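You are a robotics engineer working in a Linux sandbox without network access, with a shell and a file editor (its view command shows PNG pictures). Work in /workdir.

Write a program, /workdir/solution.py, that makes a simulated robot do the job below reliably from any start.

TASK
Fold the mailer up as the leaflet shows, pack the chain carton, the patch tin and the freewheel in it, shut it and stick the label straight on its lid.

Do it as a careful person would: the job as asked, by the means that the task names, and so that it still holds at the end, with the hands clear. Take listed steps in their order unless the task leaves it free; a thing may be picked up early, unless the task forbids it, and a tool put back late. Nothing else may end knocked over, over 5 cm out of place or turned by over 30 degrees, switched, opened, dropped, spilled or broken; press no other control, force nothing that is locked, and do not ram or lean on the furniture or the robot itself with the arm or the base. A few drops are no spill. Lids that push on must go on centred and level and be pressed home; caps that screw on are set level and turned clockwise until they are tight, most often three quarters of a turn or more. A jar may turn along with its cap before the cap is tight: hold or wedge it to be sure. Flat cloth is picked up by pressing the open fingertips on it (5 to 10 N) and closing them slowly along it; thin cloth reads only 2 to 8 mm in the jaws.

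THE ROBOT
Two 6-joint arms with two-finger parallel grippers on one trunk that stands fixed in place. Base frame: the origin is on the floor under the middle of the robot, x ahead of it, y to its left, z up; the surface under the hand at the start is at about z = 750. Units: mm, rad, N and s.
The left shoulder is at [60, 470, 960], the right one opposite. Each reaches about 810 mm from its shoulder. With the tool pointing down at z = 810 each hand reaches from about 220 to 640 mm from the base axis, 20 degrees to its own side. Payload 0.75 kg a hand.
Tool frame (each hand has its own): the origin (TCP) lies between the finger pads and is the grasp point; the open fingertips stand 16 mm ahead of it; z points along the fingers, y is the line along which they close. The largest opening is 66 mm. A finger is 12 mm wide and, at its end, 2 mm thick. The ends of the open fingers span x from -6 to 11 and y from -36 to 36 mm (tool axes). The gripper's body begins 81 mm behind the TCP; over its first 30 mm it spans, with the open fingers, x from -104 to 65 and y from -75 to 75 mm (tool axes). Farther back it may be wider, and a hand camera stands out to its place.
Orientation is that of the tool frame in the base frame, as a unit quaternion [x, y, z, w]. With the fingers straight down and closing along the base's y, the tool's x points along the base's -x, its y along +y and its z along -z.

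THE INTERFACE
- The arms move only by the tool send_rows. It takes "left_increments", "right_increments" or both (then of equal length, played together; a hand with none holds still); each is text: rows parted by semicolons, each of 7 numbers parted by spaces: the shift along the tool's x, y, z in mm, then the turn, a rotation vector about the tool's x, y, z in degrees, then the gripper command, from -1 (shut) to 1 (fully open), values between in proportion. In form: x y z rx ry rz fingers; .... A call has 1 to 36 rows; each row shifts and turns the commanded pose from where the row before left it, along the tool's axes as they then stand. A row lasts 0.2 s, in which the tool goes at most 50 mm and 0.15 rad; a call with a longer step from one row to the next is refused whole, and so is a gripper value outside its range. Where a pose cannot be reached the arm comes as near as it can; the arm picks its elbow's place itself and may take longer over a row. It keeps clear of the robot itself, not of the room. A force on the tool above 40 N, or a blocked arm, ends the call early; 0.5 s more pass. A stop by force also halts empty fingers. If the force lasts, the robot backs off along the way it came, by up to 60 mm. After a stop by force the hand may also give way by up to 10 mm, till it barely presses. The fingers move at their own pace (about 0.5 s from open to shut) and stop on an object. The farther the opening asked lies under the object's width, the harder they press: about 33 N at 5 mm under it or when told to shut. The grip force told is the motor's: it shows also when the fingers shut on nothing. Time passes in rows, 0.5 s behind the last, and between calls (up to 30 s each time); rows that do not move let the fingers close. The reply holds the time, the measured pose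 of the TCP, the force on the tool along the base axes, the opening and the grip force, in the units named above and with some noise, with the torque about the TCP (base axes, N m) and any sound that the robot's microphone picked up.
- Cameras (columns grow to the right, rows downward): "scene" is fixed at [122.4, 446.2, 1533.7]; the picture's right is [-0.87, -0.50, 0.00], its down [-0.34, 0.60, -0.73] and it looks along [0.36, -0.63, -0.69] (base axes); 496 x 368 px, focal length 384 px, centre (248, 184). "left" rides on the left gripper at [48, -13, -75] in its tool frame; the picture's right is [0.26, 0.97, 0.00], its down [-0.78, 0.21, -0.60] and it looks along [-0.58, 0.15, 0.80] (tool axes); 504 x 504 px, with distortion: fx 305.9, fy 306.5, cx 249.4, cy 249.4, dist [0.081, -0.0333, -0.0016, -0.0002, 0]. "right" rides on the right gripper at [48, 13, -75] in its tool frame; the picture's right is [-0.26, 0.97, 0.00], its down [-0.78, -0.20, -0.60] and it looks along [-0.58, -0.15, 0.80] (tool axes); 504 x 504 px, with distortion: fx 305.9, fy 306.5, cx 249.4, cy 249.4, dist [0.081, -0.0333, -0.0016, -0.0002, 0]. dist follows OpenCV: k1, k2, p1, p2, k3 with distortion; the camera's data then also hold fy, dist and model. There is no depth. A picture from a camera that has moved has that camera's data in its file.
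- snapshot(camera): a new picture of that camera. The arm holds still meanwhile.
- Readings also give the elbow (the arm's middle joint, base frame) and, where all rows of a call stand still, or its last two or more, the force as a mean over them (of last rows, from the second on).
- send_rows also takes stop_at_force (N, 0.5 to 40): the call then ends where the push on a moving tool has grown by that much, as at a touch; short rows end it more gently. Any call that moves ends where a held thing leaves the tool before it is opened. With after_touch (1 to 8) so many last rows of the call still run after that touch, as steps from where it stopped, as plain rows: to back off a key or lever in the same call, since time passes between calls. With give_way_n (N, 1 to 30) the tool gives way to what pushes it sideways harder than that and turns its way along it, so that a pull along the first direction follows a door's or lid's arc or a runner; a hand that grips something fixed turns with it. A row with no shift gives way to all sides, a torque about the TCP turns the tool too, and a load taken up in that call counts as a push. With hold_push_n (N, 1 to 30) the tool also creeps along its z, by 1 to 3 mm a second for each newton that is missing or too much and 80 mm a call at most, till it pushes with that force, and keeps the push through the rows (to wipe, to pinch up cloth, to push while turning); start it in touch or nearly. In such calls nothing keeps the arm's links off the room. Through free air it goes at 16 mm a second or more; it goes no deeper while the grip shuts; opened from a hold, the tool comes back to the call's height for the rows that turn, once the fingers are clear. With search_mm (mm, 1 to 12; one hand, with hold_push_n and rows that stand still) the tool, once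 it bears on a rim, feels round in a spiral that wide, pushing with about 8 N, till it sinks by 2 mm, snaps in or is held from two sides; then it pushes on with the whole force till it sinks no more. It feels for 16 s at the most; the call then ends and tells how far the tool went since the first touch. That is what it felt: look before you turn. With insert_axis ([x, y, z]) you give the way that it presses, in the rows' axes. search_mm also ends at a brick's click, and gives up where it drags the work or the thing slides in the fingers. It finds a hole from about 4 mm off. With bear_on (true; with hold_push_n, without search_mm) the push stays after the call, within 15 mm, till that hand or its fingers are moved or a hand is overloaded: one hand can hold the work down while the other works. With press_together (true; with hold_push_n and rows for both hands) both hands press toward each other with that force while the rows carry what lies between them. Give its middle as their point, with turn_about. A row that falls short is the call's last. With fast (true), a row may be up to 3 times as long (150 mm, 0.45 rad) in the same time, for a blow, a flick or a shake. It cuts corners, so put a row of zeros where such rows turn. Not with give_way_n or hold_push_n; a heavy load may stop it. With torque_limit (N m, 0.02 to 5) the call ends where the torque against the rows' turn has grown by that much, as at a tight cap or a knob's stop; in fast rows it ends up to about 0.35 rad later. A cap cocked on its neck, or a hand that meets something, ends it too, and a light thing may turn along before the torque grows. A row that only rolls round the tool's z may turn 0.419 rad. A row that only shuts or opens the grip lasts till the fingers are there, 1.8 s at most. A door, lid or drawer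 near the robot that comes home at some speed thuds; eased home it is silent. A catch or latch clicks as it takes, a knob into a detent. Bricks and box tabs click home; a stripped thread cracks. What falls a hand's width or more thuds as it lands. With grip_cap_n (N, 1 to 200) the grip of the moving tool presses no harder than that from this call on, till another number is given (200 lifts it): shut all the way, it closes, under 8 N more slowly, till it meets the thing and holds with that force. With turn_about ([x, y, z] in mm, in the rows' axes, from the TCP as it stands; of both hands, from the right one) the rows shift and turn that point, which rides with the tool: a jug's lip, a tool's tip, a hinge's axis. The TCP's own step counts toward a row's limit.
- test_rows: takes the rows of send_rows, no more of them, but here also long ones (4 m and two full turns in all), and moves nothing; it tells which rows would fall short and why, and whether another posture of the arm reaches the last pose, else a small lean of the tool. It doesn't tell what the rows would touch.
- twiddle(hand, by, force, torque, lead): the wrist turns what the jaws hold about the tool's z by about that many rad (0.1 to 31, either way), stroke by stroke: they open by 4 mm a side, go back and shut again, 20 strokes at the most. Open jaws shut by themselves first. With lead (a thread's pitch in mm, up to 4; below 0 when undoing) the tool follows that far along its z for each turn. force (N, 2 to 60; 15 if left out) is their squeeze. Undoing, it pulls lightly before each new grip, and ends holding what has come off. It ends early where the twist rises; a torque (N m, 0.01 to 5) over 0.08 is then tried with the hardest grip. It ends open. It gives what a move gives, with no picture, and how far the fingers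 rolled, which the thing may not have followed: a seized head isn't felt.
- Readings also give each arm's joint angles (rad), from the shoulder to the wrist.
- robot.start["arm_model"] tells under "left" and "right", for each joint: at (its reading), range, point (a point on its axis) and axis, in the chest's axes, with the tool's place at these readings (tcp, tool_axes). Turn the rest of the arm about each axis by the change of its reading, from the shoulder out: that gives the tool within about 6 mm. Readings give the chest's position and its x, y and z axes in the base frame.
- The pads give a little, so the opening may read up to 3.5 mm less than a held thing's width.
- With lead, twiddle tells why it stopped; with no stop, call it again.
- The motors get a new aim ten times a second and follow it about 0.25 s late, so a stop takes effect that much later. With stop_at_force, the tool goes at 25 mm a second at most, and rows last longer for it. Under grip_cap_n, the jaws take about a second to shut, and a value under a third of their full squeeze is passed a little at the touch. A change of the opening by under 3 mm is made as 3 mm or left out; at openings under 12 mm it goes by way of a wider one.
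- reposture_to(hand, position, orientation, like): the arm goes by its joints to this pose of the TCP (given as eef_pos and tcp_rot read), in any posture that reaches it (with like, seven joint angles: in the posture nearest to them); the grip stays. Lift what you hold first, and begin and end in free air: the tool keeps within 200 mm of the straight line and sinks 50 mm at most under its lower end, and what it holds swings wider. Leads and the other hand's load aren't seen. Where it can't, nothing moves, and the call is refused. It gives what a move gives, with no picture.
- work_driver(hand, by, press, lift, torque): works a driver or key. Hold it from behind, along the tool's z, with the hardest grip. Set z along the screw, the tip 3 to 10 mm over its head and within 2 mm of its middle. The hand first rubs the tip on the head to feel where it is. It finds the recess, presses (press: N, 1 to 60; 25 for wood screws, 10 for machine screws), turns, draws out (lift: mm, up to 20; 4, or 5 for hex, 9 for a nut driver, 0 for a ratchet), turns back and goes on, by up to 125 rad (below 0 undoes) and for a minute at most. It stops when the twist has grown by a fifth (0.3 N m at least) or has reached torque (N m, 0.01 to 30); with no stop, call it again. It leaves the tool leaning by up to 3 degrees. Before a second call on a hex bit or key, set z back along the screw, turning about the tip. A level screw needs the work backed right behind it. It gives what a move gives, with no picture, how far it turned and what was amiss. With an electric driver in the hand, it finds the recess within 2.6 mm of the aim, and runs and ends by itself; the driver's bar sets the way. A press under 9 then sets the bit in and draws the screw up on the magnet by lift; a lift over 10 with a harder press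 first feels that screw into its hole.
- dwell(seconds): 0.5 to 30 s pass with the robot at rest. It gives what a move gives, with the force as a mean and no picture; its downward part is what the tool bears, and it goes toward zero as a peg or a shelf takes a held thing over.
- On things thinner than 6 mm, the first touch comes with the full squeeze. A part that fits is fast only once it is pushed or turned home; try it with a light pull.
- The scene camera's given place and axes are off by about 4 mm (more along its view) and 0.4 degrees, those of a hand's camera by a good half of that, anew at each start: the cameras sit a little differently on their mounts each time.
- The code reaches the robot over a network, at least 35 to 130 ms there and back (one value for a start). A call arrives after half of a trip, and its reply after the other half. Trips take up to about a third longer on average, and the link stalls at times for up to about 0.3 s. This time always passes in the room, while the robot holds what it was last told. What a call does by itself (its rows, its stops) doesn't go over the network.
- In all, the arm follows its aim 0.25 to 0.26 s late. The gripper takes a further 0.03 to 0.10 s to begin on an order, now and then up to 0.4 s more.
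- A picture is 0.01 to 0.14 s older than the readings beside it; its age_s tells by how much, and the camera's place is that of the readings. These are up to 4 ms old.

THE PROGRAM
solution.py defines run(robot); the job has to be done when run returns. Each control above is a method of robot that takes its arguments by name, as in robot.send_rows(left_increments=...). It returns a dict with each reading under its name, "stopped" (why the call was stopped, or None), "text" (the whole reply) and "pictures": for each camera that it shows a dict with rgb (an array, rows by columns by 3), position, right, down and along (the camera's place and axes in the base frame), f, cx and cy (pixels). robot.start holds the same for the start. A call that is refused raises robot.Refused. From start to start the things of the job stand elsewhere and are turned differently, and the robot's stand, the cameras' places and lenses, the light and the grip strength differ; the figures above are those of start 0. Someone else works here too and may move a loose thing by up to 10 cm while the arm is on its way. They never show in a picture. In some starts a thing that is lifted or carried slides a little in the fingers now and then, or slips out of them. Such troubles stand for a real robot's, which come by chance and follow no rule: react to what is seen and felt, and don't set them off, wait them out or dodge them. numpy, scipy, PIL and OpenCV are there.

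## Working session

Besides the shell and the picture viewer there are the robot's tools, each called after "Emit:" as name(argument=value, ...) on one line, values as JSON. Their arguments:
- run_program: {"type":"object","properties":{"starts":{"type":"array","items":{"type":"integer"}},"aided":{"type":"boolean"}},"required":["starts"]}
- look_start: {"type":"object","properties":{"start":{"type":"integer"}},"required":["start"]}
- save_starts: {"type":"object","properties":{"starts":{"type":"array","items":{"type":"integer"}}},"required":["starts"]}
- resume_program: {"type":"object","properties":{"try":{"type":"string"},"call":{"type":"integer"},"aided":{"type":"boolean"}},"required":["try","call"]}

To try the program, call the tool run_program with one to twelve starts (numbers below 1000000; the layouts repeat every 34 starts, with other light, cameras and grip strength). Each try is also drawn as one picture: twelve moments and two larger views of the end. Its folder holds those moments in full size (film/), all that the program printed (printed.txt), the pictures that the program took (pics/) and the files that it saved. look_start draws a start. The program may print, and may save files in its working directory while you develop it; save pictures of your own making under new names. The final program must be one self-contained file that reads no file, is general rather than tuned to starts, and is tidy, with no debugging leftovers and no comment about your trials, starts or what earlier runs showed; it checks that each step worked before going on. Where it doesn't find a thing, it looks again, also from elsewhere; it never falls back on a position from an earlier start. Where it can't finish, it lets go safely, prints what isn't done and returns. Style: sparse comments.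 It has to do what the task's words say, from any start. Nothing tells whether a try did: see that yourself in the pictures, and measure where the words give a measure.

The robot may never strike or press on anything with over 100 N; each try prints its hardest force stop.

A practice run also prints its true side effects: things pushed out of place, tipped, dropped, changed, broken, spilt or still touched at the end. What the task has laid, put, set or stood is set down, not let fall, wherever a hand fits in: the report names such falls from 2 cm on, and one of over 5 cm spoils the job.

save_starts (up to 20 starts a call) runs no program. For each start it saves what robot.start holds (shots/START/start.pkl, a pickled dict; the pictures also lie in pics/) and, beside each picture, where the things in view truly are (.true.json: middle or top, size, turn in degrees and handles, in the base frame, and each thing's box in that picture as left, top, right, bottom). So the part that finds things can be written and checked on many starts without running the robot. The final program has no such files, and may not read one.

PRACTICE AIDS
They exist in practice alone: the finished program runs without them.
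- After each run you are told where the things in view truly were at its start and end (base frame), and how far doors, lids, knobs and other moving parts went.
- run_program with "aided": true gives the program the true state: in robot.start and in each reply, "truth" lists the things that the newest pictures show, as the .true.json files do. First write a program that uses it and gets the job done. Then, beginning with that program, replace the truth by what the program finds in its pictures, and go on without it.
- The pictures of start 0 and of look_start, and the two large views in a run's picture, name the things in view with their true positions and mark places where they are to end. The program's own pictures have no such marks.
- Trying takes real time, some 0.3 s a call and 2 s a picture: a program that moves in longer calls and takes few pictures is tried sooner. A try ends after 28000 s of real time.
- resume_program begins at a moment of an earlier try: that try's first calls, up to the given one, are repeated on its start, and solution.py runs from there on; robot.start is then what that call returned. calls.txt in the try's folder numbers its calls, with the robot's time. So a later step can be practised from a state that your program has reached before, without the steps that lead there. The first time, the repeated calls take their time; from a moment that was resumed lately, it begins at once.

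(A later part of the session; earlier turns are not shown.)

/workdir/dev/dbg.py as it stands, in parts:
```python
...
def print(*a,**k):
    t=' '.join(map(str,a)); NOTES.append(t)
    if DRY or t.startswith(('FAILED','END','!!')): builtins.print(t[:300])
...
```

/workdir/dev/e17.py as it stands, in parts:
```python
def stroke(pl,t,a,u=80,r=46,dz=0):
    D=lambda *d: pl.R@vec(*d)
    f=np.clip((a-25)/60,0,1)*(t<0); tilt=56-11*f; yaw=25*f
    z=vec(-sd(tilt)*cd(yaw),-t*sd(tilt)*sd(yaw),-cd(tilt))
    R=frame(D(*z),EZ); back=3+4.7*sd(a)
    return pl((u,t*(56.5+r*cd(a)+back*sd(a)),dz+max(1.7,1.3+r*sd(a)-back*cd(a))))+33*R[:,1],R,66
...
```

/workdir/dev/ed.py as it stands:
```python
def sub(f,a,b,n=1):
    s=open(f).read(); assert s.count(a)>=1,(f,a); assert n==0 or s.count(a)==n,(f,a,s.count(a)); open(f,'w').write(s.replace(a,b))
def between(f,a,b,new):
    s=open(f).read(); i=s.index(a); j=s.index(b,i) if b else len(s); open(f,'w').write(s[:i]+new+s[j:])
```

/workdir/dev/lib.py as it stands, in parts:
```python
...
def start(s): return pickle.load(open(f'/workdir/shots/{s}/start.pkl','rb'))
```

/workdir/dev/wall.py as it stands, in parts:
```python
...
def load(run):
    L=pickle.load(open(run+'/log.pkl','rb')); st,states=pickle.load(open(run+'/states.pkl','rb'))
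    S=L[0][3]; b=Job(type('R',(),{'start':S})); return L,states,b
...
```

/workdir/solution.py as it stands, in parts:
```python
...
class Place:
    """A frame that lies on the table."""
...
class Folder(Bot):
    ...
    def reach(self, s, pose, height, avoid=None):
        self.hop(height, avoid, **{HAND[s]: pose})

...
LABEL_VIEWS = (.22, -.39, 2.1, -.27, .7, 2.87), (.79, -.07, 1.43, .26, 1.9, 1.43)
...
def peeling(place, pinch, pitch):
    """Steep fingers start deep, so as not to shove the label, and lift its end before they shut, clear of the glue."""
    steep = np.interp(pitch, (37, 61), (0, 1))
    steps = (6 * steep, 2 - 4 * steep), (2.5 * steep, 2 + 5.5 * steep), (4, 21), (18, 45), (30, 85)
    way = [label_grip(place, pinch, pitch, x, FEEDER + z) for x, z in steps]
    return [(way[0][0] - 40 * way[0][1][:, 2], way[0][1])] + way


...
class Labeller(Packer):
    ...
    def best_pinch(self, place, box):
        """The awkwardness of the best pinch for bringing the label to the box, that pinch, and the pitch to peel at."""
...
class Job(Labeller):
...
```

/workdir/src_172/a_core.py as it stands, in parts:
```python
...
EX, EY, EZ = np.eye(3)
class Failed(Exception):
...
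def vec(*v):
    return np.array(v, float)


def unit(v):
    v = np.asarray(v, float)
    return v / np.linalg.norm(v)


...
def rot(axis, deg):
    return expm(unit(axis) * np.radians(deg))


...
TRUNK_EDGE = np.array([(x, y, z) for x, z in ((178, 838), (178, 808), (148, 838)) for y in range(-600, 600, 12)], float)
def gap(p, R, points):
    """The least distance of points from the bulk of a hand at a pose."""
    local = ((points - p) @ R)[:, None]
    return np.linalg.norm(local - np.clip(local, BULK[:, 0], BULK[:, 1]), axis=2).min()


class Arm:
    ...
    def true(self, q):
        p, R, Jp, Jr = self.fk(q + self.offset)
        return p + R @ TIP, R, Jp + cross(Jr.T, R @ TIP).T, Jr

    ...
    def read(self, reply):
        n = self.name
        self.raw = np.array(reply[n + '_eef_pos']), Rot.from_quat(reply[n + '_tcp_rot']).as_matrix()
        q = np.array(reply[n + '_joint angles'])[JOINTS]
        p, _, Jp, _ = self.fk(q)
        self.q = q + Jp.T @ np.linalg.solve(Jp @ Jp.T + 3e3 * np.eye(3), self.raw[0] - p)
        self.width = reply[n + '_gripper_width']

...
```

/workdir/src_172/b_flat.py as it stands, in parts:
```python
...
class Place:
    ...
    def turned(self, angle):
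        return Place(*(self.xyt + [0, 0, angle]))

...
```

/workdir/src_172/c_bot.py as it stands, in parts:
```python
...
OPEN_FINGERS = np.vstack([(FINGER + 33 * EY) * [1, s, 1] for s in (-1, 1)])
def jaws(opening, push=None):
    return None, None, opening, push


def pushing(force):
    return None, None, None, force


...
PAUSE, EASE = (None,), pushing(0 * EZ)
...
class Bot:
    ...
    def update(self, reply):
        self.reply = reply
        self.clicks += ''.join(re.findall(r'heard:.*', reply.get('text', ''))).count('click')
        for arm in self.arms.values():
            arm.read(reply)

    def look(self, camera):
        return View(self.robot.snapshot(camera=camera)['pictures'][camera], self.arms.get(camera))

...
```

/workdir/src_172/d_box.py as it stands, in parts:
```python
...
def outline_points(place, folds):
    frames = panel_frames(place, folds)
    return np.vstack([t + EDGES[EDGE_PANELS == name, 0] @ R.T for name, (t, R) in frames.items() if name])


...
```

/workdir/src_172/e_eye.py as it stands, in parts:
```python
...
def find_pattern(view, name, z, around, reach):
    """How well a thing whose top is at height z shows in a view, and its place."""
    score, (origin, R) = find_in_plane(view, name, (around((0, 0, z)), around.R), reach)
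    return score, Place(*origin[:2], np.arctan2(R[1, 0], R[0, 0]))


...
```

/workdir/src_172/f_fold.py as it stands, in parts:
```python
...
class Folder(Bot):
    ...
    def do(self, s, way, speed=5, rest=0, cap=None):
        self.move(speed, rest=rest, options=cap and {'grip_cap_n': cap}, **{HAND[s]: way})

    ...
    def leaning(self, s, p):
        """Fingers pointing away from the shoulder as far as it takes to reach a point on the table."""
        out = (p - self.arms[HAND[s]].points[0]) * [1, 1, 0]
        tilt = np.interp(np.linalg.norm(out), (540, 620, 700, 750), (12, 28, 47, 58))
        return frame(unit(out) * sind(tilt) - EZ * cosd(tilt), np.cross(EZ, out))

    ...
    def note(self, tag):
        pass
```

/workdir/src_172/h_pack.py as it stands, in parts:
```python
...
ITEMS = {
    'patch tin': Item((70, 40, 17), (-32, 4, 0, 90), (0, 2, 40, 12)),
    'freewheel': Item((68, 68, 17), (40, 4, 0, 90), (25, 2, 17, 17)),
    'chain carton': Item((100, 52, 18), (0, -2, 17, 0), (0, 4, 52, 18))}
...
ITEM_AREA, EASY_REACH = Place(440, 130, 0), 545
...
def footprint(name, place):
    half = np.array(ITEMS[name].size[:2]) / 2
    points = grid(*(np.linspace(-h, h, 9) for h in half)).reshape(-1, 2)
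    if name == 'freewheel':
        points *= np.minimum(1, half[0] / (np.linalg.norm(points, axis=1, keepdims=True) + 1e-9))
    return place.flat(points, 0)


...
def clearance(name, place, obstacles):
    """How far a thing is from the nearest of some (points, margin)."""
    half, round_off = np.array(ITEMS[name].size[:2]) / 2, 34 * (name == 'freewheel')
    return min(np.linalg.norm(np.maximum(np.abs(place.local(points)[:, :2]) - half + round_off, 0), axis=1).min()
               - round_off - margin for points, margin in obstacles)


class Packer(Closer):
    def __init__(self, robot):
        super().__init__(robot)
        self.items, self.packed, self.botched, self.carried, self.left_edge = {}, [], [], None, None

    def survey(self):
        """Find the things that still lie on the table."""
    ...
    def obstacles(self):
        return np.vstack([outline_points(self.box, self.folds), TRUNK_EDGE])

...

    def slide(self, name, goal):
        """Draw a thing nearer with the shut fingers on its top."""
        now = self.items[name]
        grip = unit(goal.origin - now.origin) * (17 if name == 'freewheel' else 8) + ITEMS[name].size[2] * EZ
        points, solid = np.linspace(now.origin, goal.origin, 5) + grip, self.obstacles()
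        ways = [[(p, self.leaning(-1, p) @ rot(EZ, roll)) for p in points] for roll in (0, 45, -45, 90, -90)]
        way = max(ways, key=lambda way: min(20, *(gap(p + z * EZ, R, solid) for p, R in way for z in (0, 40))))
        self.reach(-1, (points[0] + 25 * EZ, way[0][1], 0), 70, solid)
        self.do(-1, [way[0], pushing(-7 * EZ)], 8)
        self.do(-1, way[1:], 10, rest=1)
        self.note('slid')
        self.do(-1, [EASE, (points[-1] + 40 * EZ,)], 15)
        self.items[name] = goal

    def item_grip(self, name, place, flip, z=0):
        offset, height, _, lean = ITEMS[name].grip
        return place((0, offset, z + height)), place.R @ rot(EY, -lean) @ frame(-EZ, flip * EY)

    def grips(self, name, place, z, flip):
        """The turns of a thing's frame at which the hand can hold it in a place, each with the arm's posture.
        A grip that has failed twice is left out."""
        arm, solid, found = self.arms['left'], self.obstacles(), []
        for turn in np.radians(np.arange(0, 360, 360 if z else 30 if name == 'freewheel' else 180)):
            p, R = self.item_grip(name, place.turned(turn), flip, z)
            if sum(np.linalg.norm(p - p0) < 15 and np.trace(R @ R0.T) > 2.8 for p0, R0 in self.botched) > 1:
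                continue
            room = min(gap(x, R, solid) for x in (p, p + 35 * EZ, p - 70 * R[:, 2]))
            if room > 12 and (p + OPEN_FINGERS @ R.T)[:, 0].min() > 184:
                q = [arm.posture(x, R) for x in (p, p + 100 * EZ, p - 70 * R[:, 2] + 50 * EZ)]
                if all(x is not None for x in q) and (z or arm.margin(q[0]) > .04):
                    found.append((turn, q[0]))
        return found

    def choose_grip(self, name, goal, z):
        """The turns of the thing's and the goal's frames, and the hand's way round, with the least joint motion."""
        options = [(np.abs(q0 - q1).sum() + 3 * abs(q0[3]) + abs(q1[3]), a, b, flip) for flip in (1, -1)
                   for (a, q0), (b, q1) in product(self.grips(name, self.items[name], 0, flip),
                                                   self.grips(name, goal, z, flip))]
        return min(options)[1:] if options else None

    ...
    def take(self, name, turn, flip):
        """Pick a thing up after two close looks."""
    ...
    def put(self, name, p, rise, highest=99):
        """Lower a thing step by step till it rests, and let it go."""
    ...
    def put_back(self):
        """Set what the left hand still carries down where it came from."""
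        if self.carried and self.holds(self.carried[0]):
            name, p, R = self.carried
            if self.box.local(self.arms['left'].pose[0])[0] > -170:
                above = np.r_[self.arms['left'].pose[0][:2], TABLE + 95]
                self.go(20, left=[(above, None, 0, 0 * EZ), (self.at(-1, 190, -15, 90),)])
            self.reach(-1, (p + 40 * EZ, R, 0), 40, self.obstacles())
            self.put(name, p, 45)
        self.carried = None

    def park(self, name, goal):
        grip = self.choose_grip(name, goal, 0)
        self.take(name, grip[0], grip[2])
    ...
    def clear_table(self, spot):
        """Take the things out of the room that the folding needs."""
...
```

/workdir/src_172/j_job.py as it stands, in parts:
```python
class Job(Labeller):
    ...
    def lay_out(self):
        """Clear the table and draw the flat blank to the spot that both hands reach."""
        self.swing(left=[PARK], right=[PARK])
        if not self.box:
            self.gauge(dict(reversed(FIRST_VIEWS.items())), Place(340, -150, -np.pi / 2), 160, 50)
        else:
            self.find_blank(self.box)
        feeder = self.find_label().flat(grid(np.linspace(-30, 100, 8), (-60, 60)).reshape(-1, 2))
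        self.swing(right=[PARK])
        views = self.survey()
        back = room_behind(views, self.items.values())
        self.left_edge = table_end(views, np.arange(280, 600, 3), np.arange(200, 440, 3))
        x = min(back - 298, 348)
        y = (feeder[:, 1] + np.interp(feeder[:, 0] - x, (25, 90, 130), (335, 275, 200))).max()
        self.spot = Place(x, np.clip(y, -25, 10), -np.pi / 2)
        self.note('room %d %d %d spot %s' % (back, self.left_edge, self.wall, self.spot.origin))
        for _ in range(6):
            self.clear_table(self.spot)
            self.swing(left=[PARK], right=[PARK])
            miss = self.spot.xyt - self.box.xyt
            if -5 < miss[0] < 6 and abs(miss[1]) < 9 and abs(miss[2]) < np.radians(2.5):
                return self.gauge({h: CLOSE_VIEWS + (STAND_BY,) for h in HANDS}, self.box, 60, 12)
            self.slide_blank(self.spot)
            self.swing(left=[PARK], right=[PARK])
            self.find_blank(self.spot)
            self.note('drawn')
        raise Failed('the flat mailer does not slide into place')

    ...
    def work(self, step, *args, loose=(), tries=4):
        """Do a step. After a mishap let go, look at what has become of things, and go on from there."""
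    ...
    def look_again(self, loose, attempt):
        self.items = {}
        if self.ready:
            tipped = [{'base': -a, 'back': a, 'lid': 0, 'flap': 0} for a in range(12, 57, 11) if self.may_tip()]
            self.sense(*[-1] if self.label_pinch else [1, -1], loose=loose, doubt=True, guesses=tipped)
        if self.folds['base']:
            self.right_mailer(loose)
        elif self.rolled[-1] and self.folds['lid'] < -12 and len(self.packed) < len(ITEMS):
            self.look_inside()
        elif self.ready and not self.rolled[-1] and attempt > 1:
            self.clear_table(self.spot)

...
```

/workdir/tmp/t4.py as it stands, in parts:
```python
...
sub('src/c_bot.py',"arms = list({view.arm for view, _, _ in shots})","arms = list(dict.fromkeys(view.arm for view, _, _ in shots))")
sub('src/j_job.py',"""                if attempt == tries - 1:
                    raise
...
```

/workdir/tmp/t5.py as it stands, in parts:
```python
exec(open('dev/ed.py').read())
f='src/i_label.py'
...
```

```bash
cd /workdir && sed -n 86,200p src/a_core.py; cat > tmp/t365.py <<'E'
import json,pickle,numpy as np
np.set_printoptions(suppress=True,precision=2,linewidth=200)
exec(open('solution.py').read())
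class R: start=pickle.load(open('shots/365/start.pkl','rb'))
b=Job(R); b.wall=-700; b.box=Place(389,-22,-np.pi/2)
place=Place(488,-413,np.radians(6))
cost,pinch,pitch=b.best_pinch(place,b.box); print(cost,pinch,pitch)
way=peeling(place,pinch,pitch)
a=b.arms['right']
def play(paths,options=None):
    for h,p in paths.items():
        for q,_,_ in p:
            x,Q=a.true(q)[:2]; print(q,x.round(),Q[:,2],round(gap(x,Q,TRUNK_EDGE)))
b.play=play
for v in LABEL_VIEWS:
    a.goal=vec(*v); print(v)
    b.reach(1,(*way[0],30),160)
E
python tmp/t365.py
```

```text
class Arm:
    """Kinematics of one arm. Poses are those of the point between the fingertips."""
    STIFFNESS = vec(150, 320, 330, 50, 115, 30) * 1000

    def __init__(self, name, start):
        self.name = name
        m = start['arm_model'][name]
        self.at = np.array(m['at'])[JOINTS]
        self.limits = np.array(m['range'])[JOINTS]
        self.axes = np.array([unit(m['axis'][j]) for j in JOINTS])
        self.points = np.array(m['point'])[JOINTS] + vec(0, 0, round(start['chest position'][2]))
        self.tcp = np.array(m['tcp']) + vec(0, 0, round(start['chest position'][2]))
        self.tool = Rot.from_matrix(np.array(m['tool_axes']).T).as_matrix()
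        self.offset = np.zeros(6)
        self.mount = np.zeros(6)
        self.balance = np.ones(3)
        self.read(start)
        self.opening = 66.0
        self.settle()

    def settle(self):
        """Take the measured pose as the commanded one."""
        self.cmd, self.push = self.raw, np.zeros(3)
        self.goal = self.q.copy()
        self.lag = np.zeros(6)

    def stall(self):
        """Take it that the command has stopped short where the arm is."""
        self.goal = self.q.copy()
        self.cmd = self.fk(self.q - self.lag)[:2]

    def fk(self, q):
        R, t = np.eye(3), np.zeros(3)
        axes, points = np.empty((6, 3)), np.empty((6, 3))
        for j in range(6):
            axes[j], points[j] = R @ self.axes[j], R @ self.points[j] + t
            Q = expm(axes[j] * (q[j] - self.at[j]))
            R, t = Q @ R, Q @ (t - points[j]) + points[j]
        p = R @ self.tcp + t
        return p, R @ self.tool, cross(axes, p - points).T, axes.T

    def true(self, q):
        p, R, Jp, Jr = self.fk(q + self.offset)
        return p + R @ TIP, R, Jp + cross(Jr.T, R @ TIP).T, Jr

    def ik(self, p, R, q):
        q = q.copy()
        for _ in range(40):
            p0, R0, Jp, Jr = self.true(q)
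            e = np.r_[p - p0, 200 * logm(R @ R0.T)]
            if np.abs(e).max() < .02:
                break
            J = np.vstack([Jp, 200 * Jr])
            d = np.linalg.solve(J.T @ J + np.eye(6), J.T @ e)
            q += d * min(1, .3 / np.abs(d).max())
        return q, np.abs(e).max()

    def posture(self, p, R):
        """Joint angles for a pose, with the elbow up and the wrist unflipped; None if out of reach."""
        for roll in (0, 2, -2):
            q, miss = self.ik(p, R, vec(np.arctan2(*(p - self.points[0])[1::-1]), .4, 1.3, 0, 1.2, roll))
            if q[4] < 0:
                q[3:] = q[3] + np.pi, -q[4], q[5] + np.pi
            q[3:] = (q[3:] + np.pi) % (2 * np.pi) - np.pi
            if miss < 1 and self.margin(q) > 0:
                return q
        return None

    def margin(self, q):
        """How far the joints are from their limits, less a little for safety."""
        return min((q - self.limits[:, 0]).min(), (self.limits[:, 1] - q).min()) - .03

    def read(self, reply):
        n = self.name
        self.raw = np.array(reply[n + '_eef_pos']), Rot.from_quat(reply[n + '_tcp_rot']).as_matrix()
        q = np.array(reply[n + '_joint angles'])[JOINTS]
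        p, _, Jp, _ = self.fk(q)
        self.q = q + Jp.T @ np.linalg.solve(Jp @ Jp.T + 3e3 * np.eye(3), self.raw[0] - p)
        self.width = reply[n + '_gripper_width']

    @property
    def pose(self):
        return self.true(self.q)[:2]

    @property
    def aim(self):
        return self.true(self.goal)[:2]

    def friction(self, q):
        """How far the joints rest off their command after turning up and after turning down."""
        p, R = self.fk(q)[:2]
        reach = np.linalg.norm((p - 200 * R[:, 2] - self.points[1])[:2]) - 450
        return vec(-2.5, -11 + .028 * reach, -8, -2, 0, -3) / 1000, vec(2.5, 27 + .075 * reach, 7.5, 2, 7, 3) / 1000

    def trim(self, gain):
        """Put a miss in free air down to the command, so that the next row makes up for it."""
        p0, R0 = self.fk(self.goal)[:2]
        p1, R1 = self.fk(self.goal + gain * (self.q - self.goal))[:2]
        self.cmd = self.cmd[0] + p1 - p0, R1 @ R0.T @ self.cmd[1]

    def row(self, q, opening, push):
        """One row towards joint angles q, leading each joint by its friction and by what it takes to push."""
        lo, hi = self.friction(q)
        self.lag = np.clip(self.lag - (q - self.goal) * (hi - lo) / .004, lo, hi)
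        self.goal, self.opening, self.push = q, opening, push
        p1, R1 = self.fk(q - self.lag + push @ self.true(q)[2] / self.STIFFNESS)[:2]
        p0, R0 = self.cmd
        shift, turn = R0.T @ (p1 - p0), logm(R0.T @ R1)
        shift *= min(1, 49.5 / max(np.linalg.norm(shift), 1e-9))
        turn *= min(1, .148 / max(np.linalg.norm(turn), 1e-9))
        row = np.round(np.r_[shift, np.degrees(turn), opening / 33 - 1], 3)
        self.cmd = p0 + R0 @ row[:3], R0 @ expm(np.radians(row[3:6]))
        return ' '.join('%.3f' % x for x in row)


6.333333333333334 Pinch(along=-33, across=0, slant=20) 34
(0.22, -0.39, 2.1, -0.27, 0.7, 2.87)
[ 0.22 -0.39  2.1  -0.27  0.7   2.87] [ 444. -420. 1065.] [ 0.69 -0.02 -0.72] 256
[ 0.22 -0.39  2.1  -0.27  0.7   2.87] [ 444. -420. 1065.] [ 0.69 -0.02 -0.72] 256
[ 0.19 -0.37  2.13 -0.13  0.7   2.64] [ 437. -414. 1040.] [ 0.63  0.04 -0.77] 245
[ 0.15 -0.35  2.16  0.01  0.7   2.41] [ 429. -408. 1017.] [ 0.58  0.1  -0.81] 235
[ 0.12 -0.33  2.2   0.15  0.7   2.18] [ 422. -401.  998.] [ 0.53  0.16 -0.83] 226
[ 0.09 -0.31  2.23  0.29  0.69  1.94] [ 415. -395.  982.] [ 0.49  0.23 -0.84] 217
[ 0.06 -0.28  2.26  0.43  0.69  1.71] [ 410. -389.  968.] [ 0.46  0.29 -0.84] 207
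[ 0.02 -0.26  2.29  0.57  0.69  1.48] [ 406. -384.  958.] [ 0.45  0.36 -0.82] 195
[-0.01 -0.24  2.32  0.71  0.69  1.25] [ 403. -380.  950.] [ 0.44  0.41 -0.8 ] 185
[-0.04 -0.22  2.35  0.86  0.69  1.02] [ 403. -377.  943.] [ 0.45  0.46 -0.77] 176
[-0.08 -0.2   2.39  1.    0.69  0.79] [ 404. -377.  938.] [ 0.47  0.5  -0.73] 168
[-0.11 -0.18  2.42  1.14  0.69  0.55] [ 406. -380.  934.] [ 0.5   0.52 -0.69] 163
[-0.14 -0.16  2.45  1.28  0.69  0.32] [ 410. -385.  930.] [ 0.54  0.53 -0.65] 159
[-0.18 -0.14  2.48  1.42  0.68  0.09] [ 414. -392.  926.] [ 0.59  0.53 -0.61] 154
[-0.21 -0.11  2.51  1.56  0.68 -0.14] [ 419. -403.  921.] [ 0.64  0.51 -0.58] 148
[-0.24 -0.09  2.54  1.7   0.68 -0.37] [ 423. -417.  916.] [ 0.69  0.47 -0.55] 140
[-0.27 -0.07  2.58  1.84  0.68 -0.6 ] [ 426. -433.  910.] [ 0.74  0.42 -0.53] 134
[-0.27  0.01  2.59  1.95  0.71 -0.75] [ 426. -433.  889.] [ 0.74  0.42 -0.53] 123
[-0.27  0.1   2.6   2.05  0.75 -0.89] [ 426. -433.  869.] [ 0.74  0.42 -0.53] 116
[-0.27  0.19  2.61  2.14  0.8  -1.01] [ 426. -433.  848.] [ 0.74  0.42 -0.53] 112
[-0.27  0.19  2.61  2.14  0.8  -1.01] [ 426. -433.  848.] [ 0.74  0.42 -0.53] 112
(0.79, -0.07, 1.43, 0.26, 1.9, 1.43)
[ 0.79 -0.07  1.43  0.26  1.9   1.43] [ 234. -214. 1120.] [-0.26  0.08 -0.96] 372
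[ 0.79 -0.07  1.43  0.26  1.9   1.43] [ 234. -214. 1120.] [-0.26  0.08 -0.96] 372
[ 0.73 -0.07  1.5   0.35  1.83  1.31] [ 239. -209. 1106.] [-0.31  0.17 -0.93] 352
[ 0.66 -0.07  1.56  0.45  1.76  1.19] [ 246. -204. 1094.] [-0.35  0.26 -0.9 ] 332
[ 0.6  -0.07  1.63  0.54  1.68  1.07] [ 254. -199. 1084.] [-0.38  0.36 -0.85] 313
[ 0.54 -0.07  1.7   0.63  1.61  0.95] [ 264. -196. 1075.] [-0.38  0.46 -0.8 ] 295
[ 0.48 -0.07  1.77  0.72  1.54  0.83] [ 277. -194. 1067.] [-0.36  0.56 -0.75] 280
[ 0.41 -0.07  1.83  0.82  1.47  0.71] [ 291. -195. 1060.] [-0.32  0.65 -0.69] 266
[ 0.35 -0.07  1.9   0.91  1.4   0.59] [ 308. -198. 1053.] [-0.26  0.73 -0.63] 255
[ 0.29 -0.07  1.97  1.    1.33  0.47] [ 327. -204. 1046.] [-0.17  0.8  -0.57] 245
[ 0.23 -0.07  2.04  1.1   1.25  0.35] [ 347. -215. 1038.] [-0.07  0.85 -0.52] 236
[ 0.16 -0.07  2.1   1.19  1.18  0.23] [ 368. -229. 1029.] [ 0.04  0.88 -0.48] 226
[ 0.1  -0.07  2.17  1.28  1.11  0.11] [ 387. -248. 1018.] [ 0.17  0.88 -0.44] 217
[ 0.04 -0.07  2.24  1.37  1.04 -0.01] [ 405. -272. 1005.] [ 0.29  0.86 -0.42] 209
[-0.02 -0.07  2.31  1.47  0.97 -0.13] [ 420. -299.  990.] [ 0.41  0.81 -0.42] 200
[-0.09 -0.07  2.37  1.56  0.9  -0.25] [ 430. -330.  973.] [ 0.53  0.74 -0.42] 187
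[-0.15 -0.07  2.44  1.65  0.82 -0.37] [ 435. -364.  954.] [ 0.62  0.65 -0.44] 172
[-0.21 -0.07  2.51  1.75  0.75 -0.48] [ 434. -399.  933.] [ 0.69  0.54 -0.48] 155
[-0.27 -0.07  2.58  1.84  0.68 -0.6 ] [ 426. -433.  910.] [ 0.74  0.42 -0.53] 134
[-0.27  0.01  2.59  1.95  0.71 -0.75] [ 426. -433.  889.] [ 0.74  0.42 -0.53] 123
[-0.27  0.1   2.6   2.05  0.75 -0.89] [ 426. -433.  869.] [ 0.74  0.42 -0.53] 116
[-0.27  0.19  2.61  2.14  0.8  -1.01] [ 426. -433.  848.] [ 0.74  0.42 -0.53] 112
[-0.27  0.19  2.61  2.14  0.8  -1.01] [ 426. -433.  848.] [ 0.74  0.42 -0.53] 112
```

```bash
cd /workdir && cat > tmp/p1.py <<'E'
exec(open('dev/ed.py').read())
f='src/h_pack.py'
sub(f,"""        self.items, self.packed, self.botched, self.carried, self.left_edge = {}, [], [], None, None
""","""        self.items, self.packed, self.botched = {}, [], []
        self.carried = self.dropped = self.left_edge = None
""")
between(f,"    def slide(self, name, goal):","    def item_grip(",'''    def stroke(self, start, end, push):
        """Come down with the shut fingers and draw them along."""
        points, solid = np.linspace(start, end, 5), self.obstacles()
        ways = [[(p, self.leaning(-1, p) @ rot(EZ, roll)) for p in points] for roll in (0, 45, -45, 90, -90)]
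        way = max(ways, key=lambda way: min(20, *(gap(p + z * EZ, R, solid) for p, R in way for z in (0, 40))))
        self.reach(-1, (start + 25 * EZ, way[0][1], 0), 70, solid)
        self.do(-1, [way[0], pushing(-push * EZ)], 8)
        self.do(-1, way[1:], 10, rest=1)
        self.note('slid')
        self.do(-1, [EASE, (end + 40 * EZ,)], 15)

    def slide(self, name, goal):
        """Draw a thing nearer by its top."""
        now = self.items[name]
        grip = unit(goal.origin - now.origin) * (17 if name == 'freewheel' else 8) + ITEMS[name].size[2] * EZ
        self.stroke(now.origin + grip, goal.origin + grip, 7)
        self.items[name] = goal

    def sweep_off(self, name, top, others):
        """Push a thing off the others by the shortest way, with fingertips that just clear them."""
        def cost(option):
            place = Place(*(top.xyt + np.r_[option[0] * option[1][:2], 0]))
            points = footprint(name, place)
            return (option[0] - 9 * min(clearance(name, place, others), 0) - 3 * min(clearance(name, place, box), 0)
                    + 9 * max(points[:, 1].max() + 15 - self.left_edge, 0) + 2 * max(260 - points[:, 0].min(), 0))

        box = [(outline_points(self.box, self.folds), 20 * self.rolled[-1] - 20)]
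        length, along = min(product(range(20, 131, 10), (rot(EZ, a) @ EX for a in range(0, 360, 30))), key=cost)
        behind = top((0, 0, 25)) + along * ((footprint(name, top) - top.origin) @ along).min()
        self.stroke(behind - 20 * along, behind + (length + 12) * along, 0)

    def unstack(self):
        """A thing that has slipped out may lie on another."""
        name, known = self.dropped
        for _ in range(3 * (name not in self.packed)):
            views = self.survey()
            known.update(self.items)
            score, top = max((find_pattern(view, name, z, ITEM_AREA, 300) for view in views for z in (17, 30)),
                             key=lambda f: f[0])
            others = [(footprint(other, place), 0) for other, place in known.items() if other != name]
            self.note('top %.2f %s %s' % (score, top.xyt, others and clearance(name, top, others)))
            if not score or not others or clearance(name, top, others) > 0:
                break
            self.sweep_off(name, top, others)
            self.items = {}
        self.dropped = None

''')
sub(f,"""            if room > 12 and (p + OPEN_FINGERS @ R.T)[:, 0].min() > 184:
""","""            tips = [(p + np.outer((-.5, .5), R[:, 1]) * min(ITEMS[name].grip[2] + 20, 66), 6)]
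            free = z or all(clearance(other, at, tips) > 0 for other, at in self.items.items() if other != name)
            if room > 12 and free and (p + OPEN_FINGERS @ R.T)[:, 0].min() > 184:
""")
sub(f,"""            self.put(name, p, 45)
        self.carried = None
""","""            self.put(name, p, 45)
        elif self.carried:
            self.dropped = self.carried[0], dict(self.items)
        self.carried = None
""")
f='src/j_job.py'
sub(f,"""            self.clear_table(self.spot)

    def right_mailer""","""            self.clear_table(self.spot)
        if self.dropped:
            self.unstack()

    def right_mailer""")
E
cat dev/ed.py; python tmp/p1.py && grep -n "def stroke" -B3 -A3 src/h_pack.py && grep -n "def item_grip" -B4 -A3 src/h_pack.py
```

```text
def sub(f,a,b,n=1):
    s=open(f).read(); assert s.count(a)>=1,(f,a); assert n==0 or s.count(a)==n,(f,a,s.count(a)); open(f,'w').write(s.replace(a,b))
def between(f,a,b,new):
    s=open(f).read(); i=s.index(a); j=s.index(b,i) if b else len(s); open(f,'w').write(s[:i]+new+s[j:])
87-                best = score, place
88-        return best[1]
89-
90:    def stroke(self, start, end, push):
91-        """Come down with the shut fingers and draw them along."""
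92-        points, solid = np.linspace(start, end, 5), self.obstacles()
93-        ways = [[(p, self.leaning(-1, p) @ rot(EZ, roll)) for p in points] for roll in (0, 45, -45, 90, -90)]
133-            self.sweep_off(name, top, others)
134-            self.items = {}
135-        self.dropped = None
136-
137:    def item_grip(self, name, place, flip, z=0):
138-        offset, height, _, lean = ITEMS[name].grip
139-        return place((0, offset, z + height)), place.R @ rot(EY, -lean) @ frame(-EZ, flip * EY)
140-
```

```bash
cd /workdir && cat > tmp/p2.py <<'E'
exec(open('dev/ed.py').read())
f='src/h_pack.py'
between(f,"        def cost(option):","        length, along = min(","""        def cost(option):
            place = Place(*(top.xyt + option[0] * option[1]))
            (near, _), (_, left) = np.sort(footprint(name, place)[:, :2], 0)[[0, -1]]
            return (option[0] + 200 * (clearance(name, place, others) < 0) + 60 * (clearance(name, place, box) < 0)
                    + 9 * max(left + 15 - self.left_edge, 0) + 2 * max(260 - near, 0))

        box = [(outline_points(self.box, self.folds), 10)]
""")
sub(f,"others = [(footprint(other, place), 0) for","others = [(footprint(other, place), 2) for")
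f='src/j_job.py'
sub(f,"""            self.clear_table(self.spot)
        if self.dropped:
            self.unstack()
""","""            self.clear_table(self.spot)
""")
sub(f,"""guesses=tipped)
        if self.folds['base']:""","""guesses=tipped)
        if self.dropped:
            self.unstack()
        if self.folds['base']:""")
E
python tmp/p2.py; cat > dev/e70.py <<'E'
QUIET=()
def things(b,tag):
    b.look('scene')
    print('!!',tag,b.robot.n,' '.join('%s %s t%d'%(n[:5],np.round(b.robot.T[n]['centre']).astype(int).tolist(),b.robot.T[n]['tilt']) for n in ITEMS))
@guarded
def run(b,robot,V):
    rng=np.random.default_rng(int(abs(robot.start['left_eef_pos'][0]*1000)))
    state={'first':True}
    real=b.clear_table
    def clear(spot):
        if state.pop('first',False):
            pairs=[(a,c) for a in ITEMS for c in ITEMS if a!=c]; rng.shuffle(pairs)
            for a,c in pairs:
                ang=rng.uniform(0,6.28); d=rng.uniform(0,50)
                goal=Place(*(b.items[c].xyt[:2]+d*vec(np.cos(ang),np.sin(ang))),b.items[a].xyt[2]+rng.uniform(-.5,.5))
                keep=b.items.pop(c); g=b.choose_grip(a,goal,0); b.items[c]=keep
                if g: break
            else:
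                print('!! no pair'); return real(spot)
            b.take(a,g[0],g[2])
            p,R=b.item_grip(a,goal.turned(g[1]),g[2])
            b.reach(-1,(p+42*EZ,R,0),42,b.obstacles())
            b.do(-1,[jaws(66),PAUSE,PAUSE,(p+75*EZ,),jaws(0),PAUSE,PAUSE,PAUSE],15)
            things(b,'dropped %s on %s d%d'%(a,c,d))
            raise Failed('slipped')
        real(spot)
    b.clear_table=clear
    un=b.unstack
    def unstack():
        un(); things(b,'unstacked')
    b.unstack=unstack
    b.work(b.lay_out,tries=6)
    things(b,'done')
E
python dev/mk.py dev/e70.py
```

```text
(no output)
```

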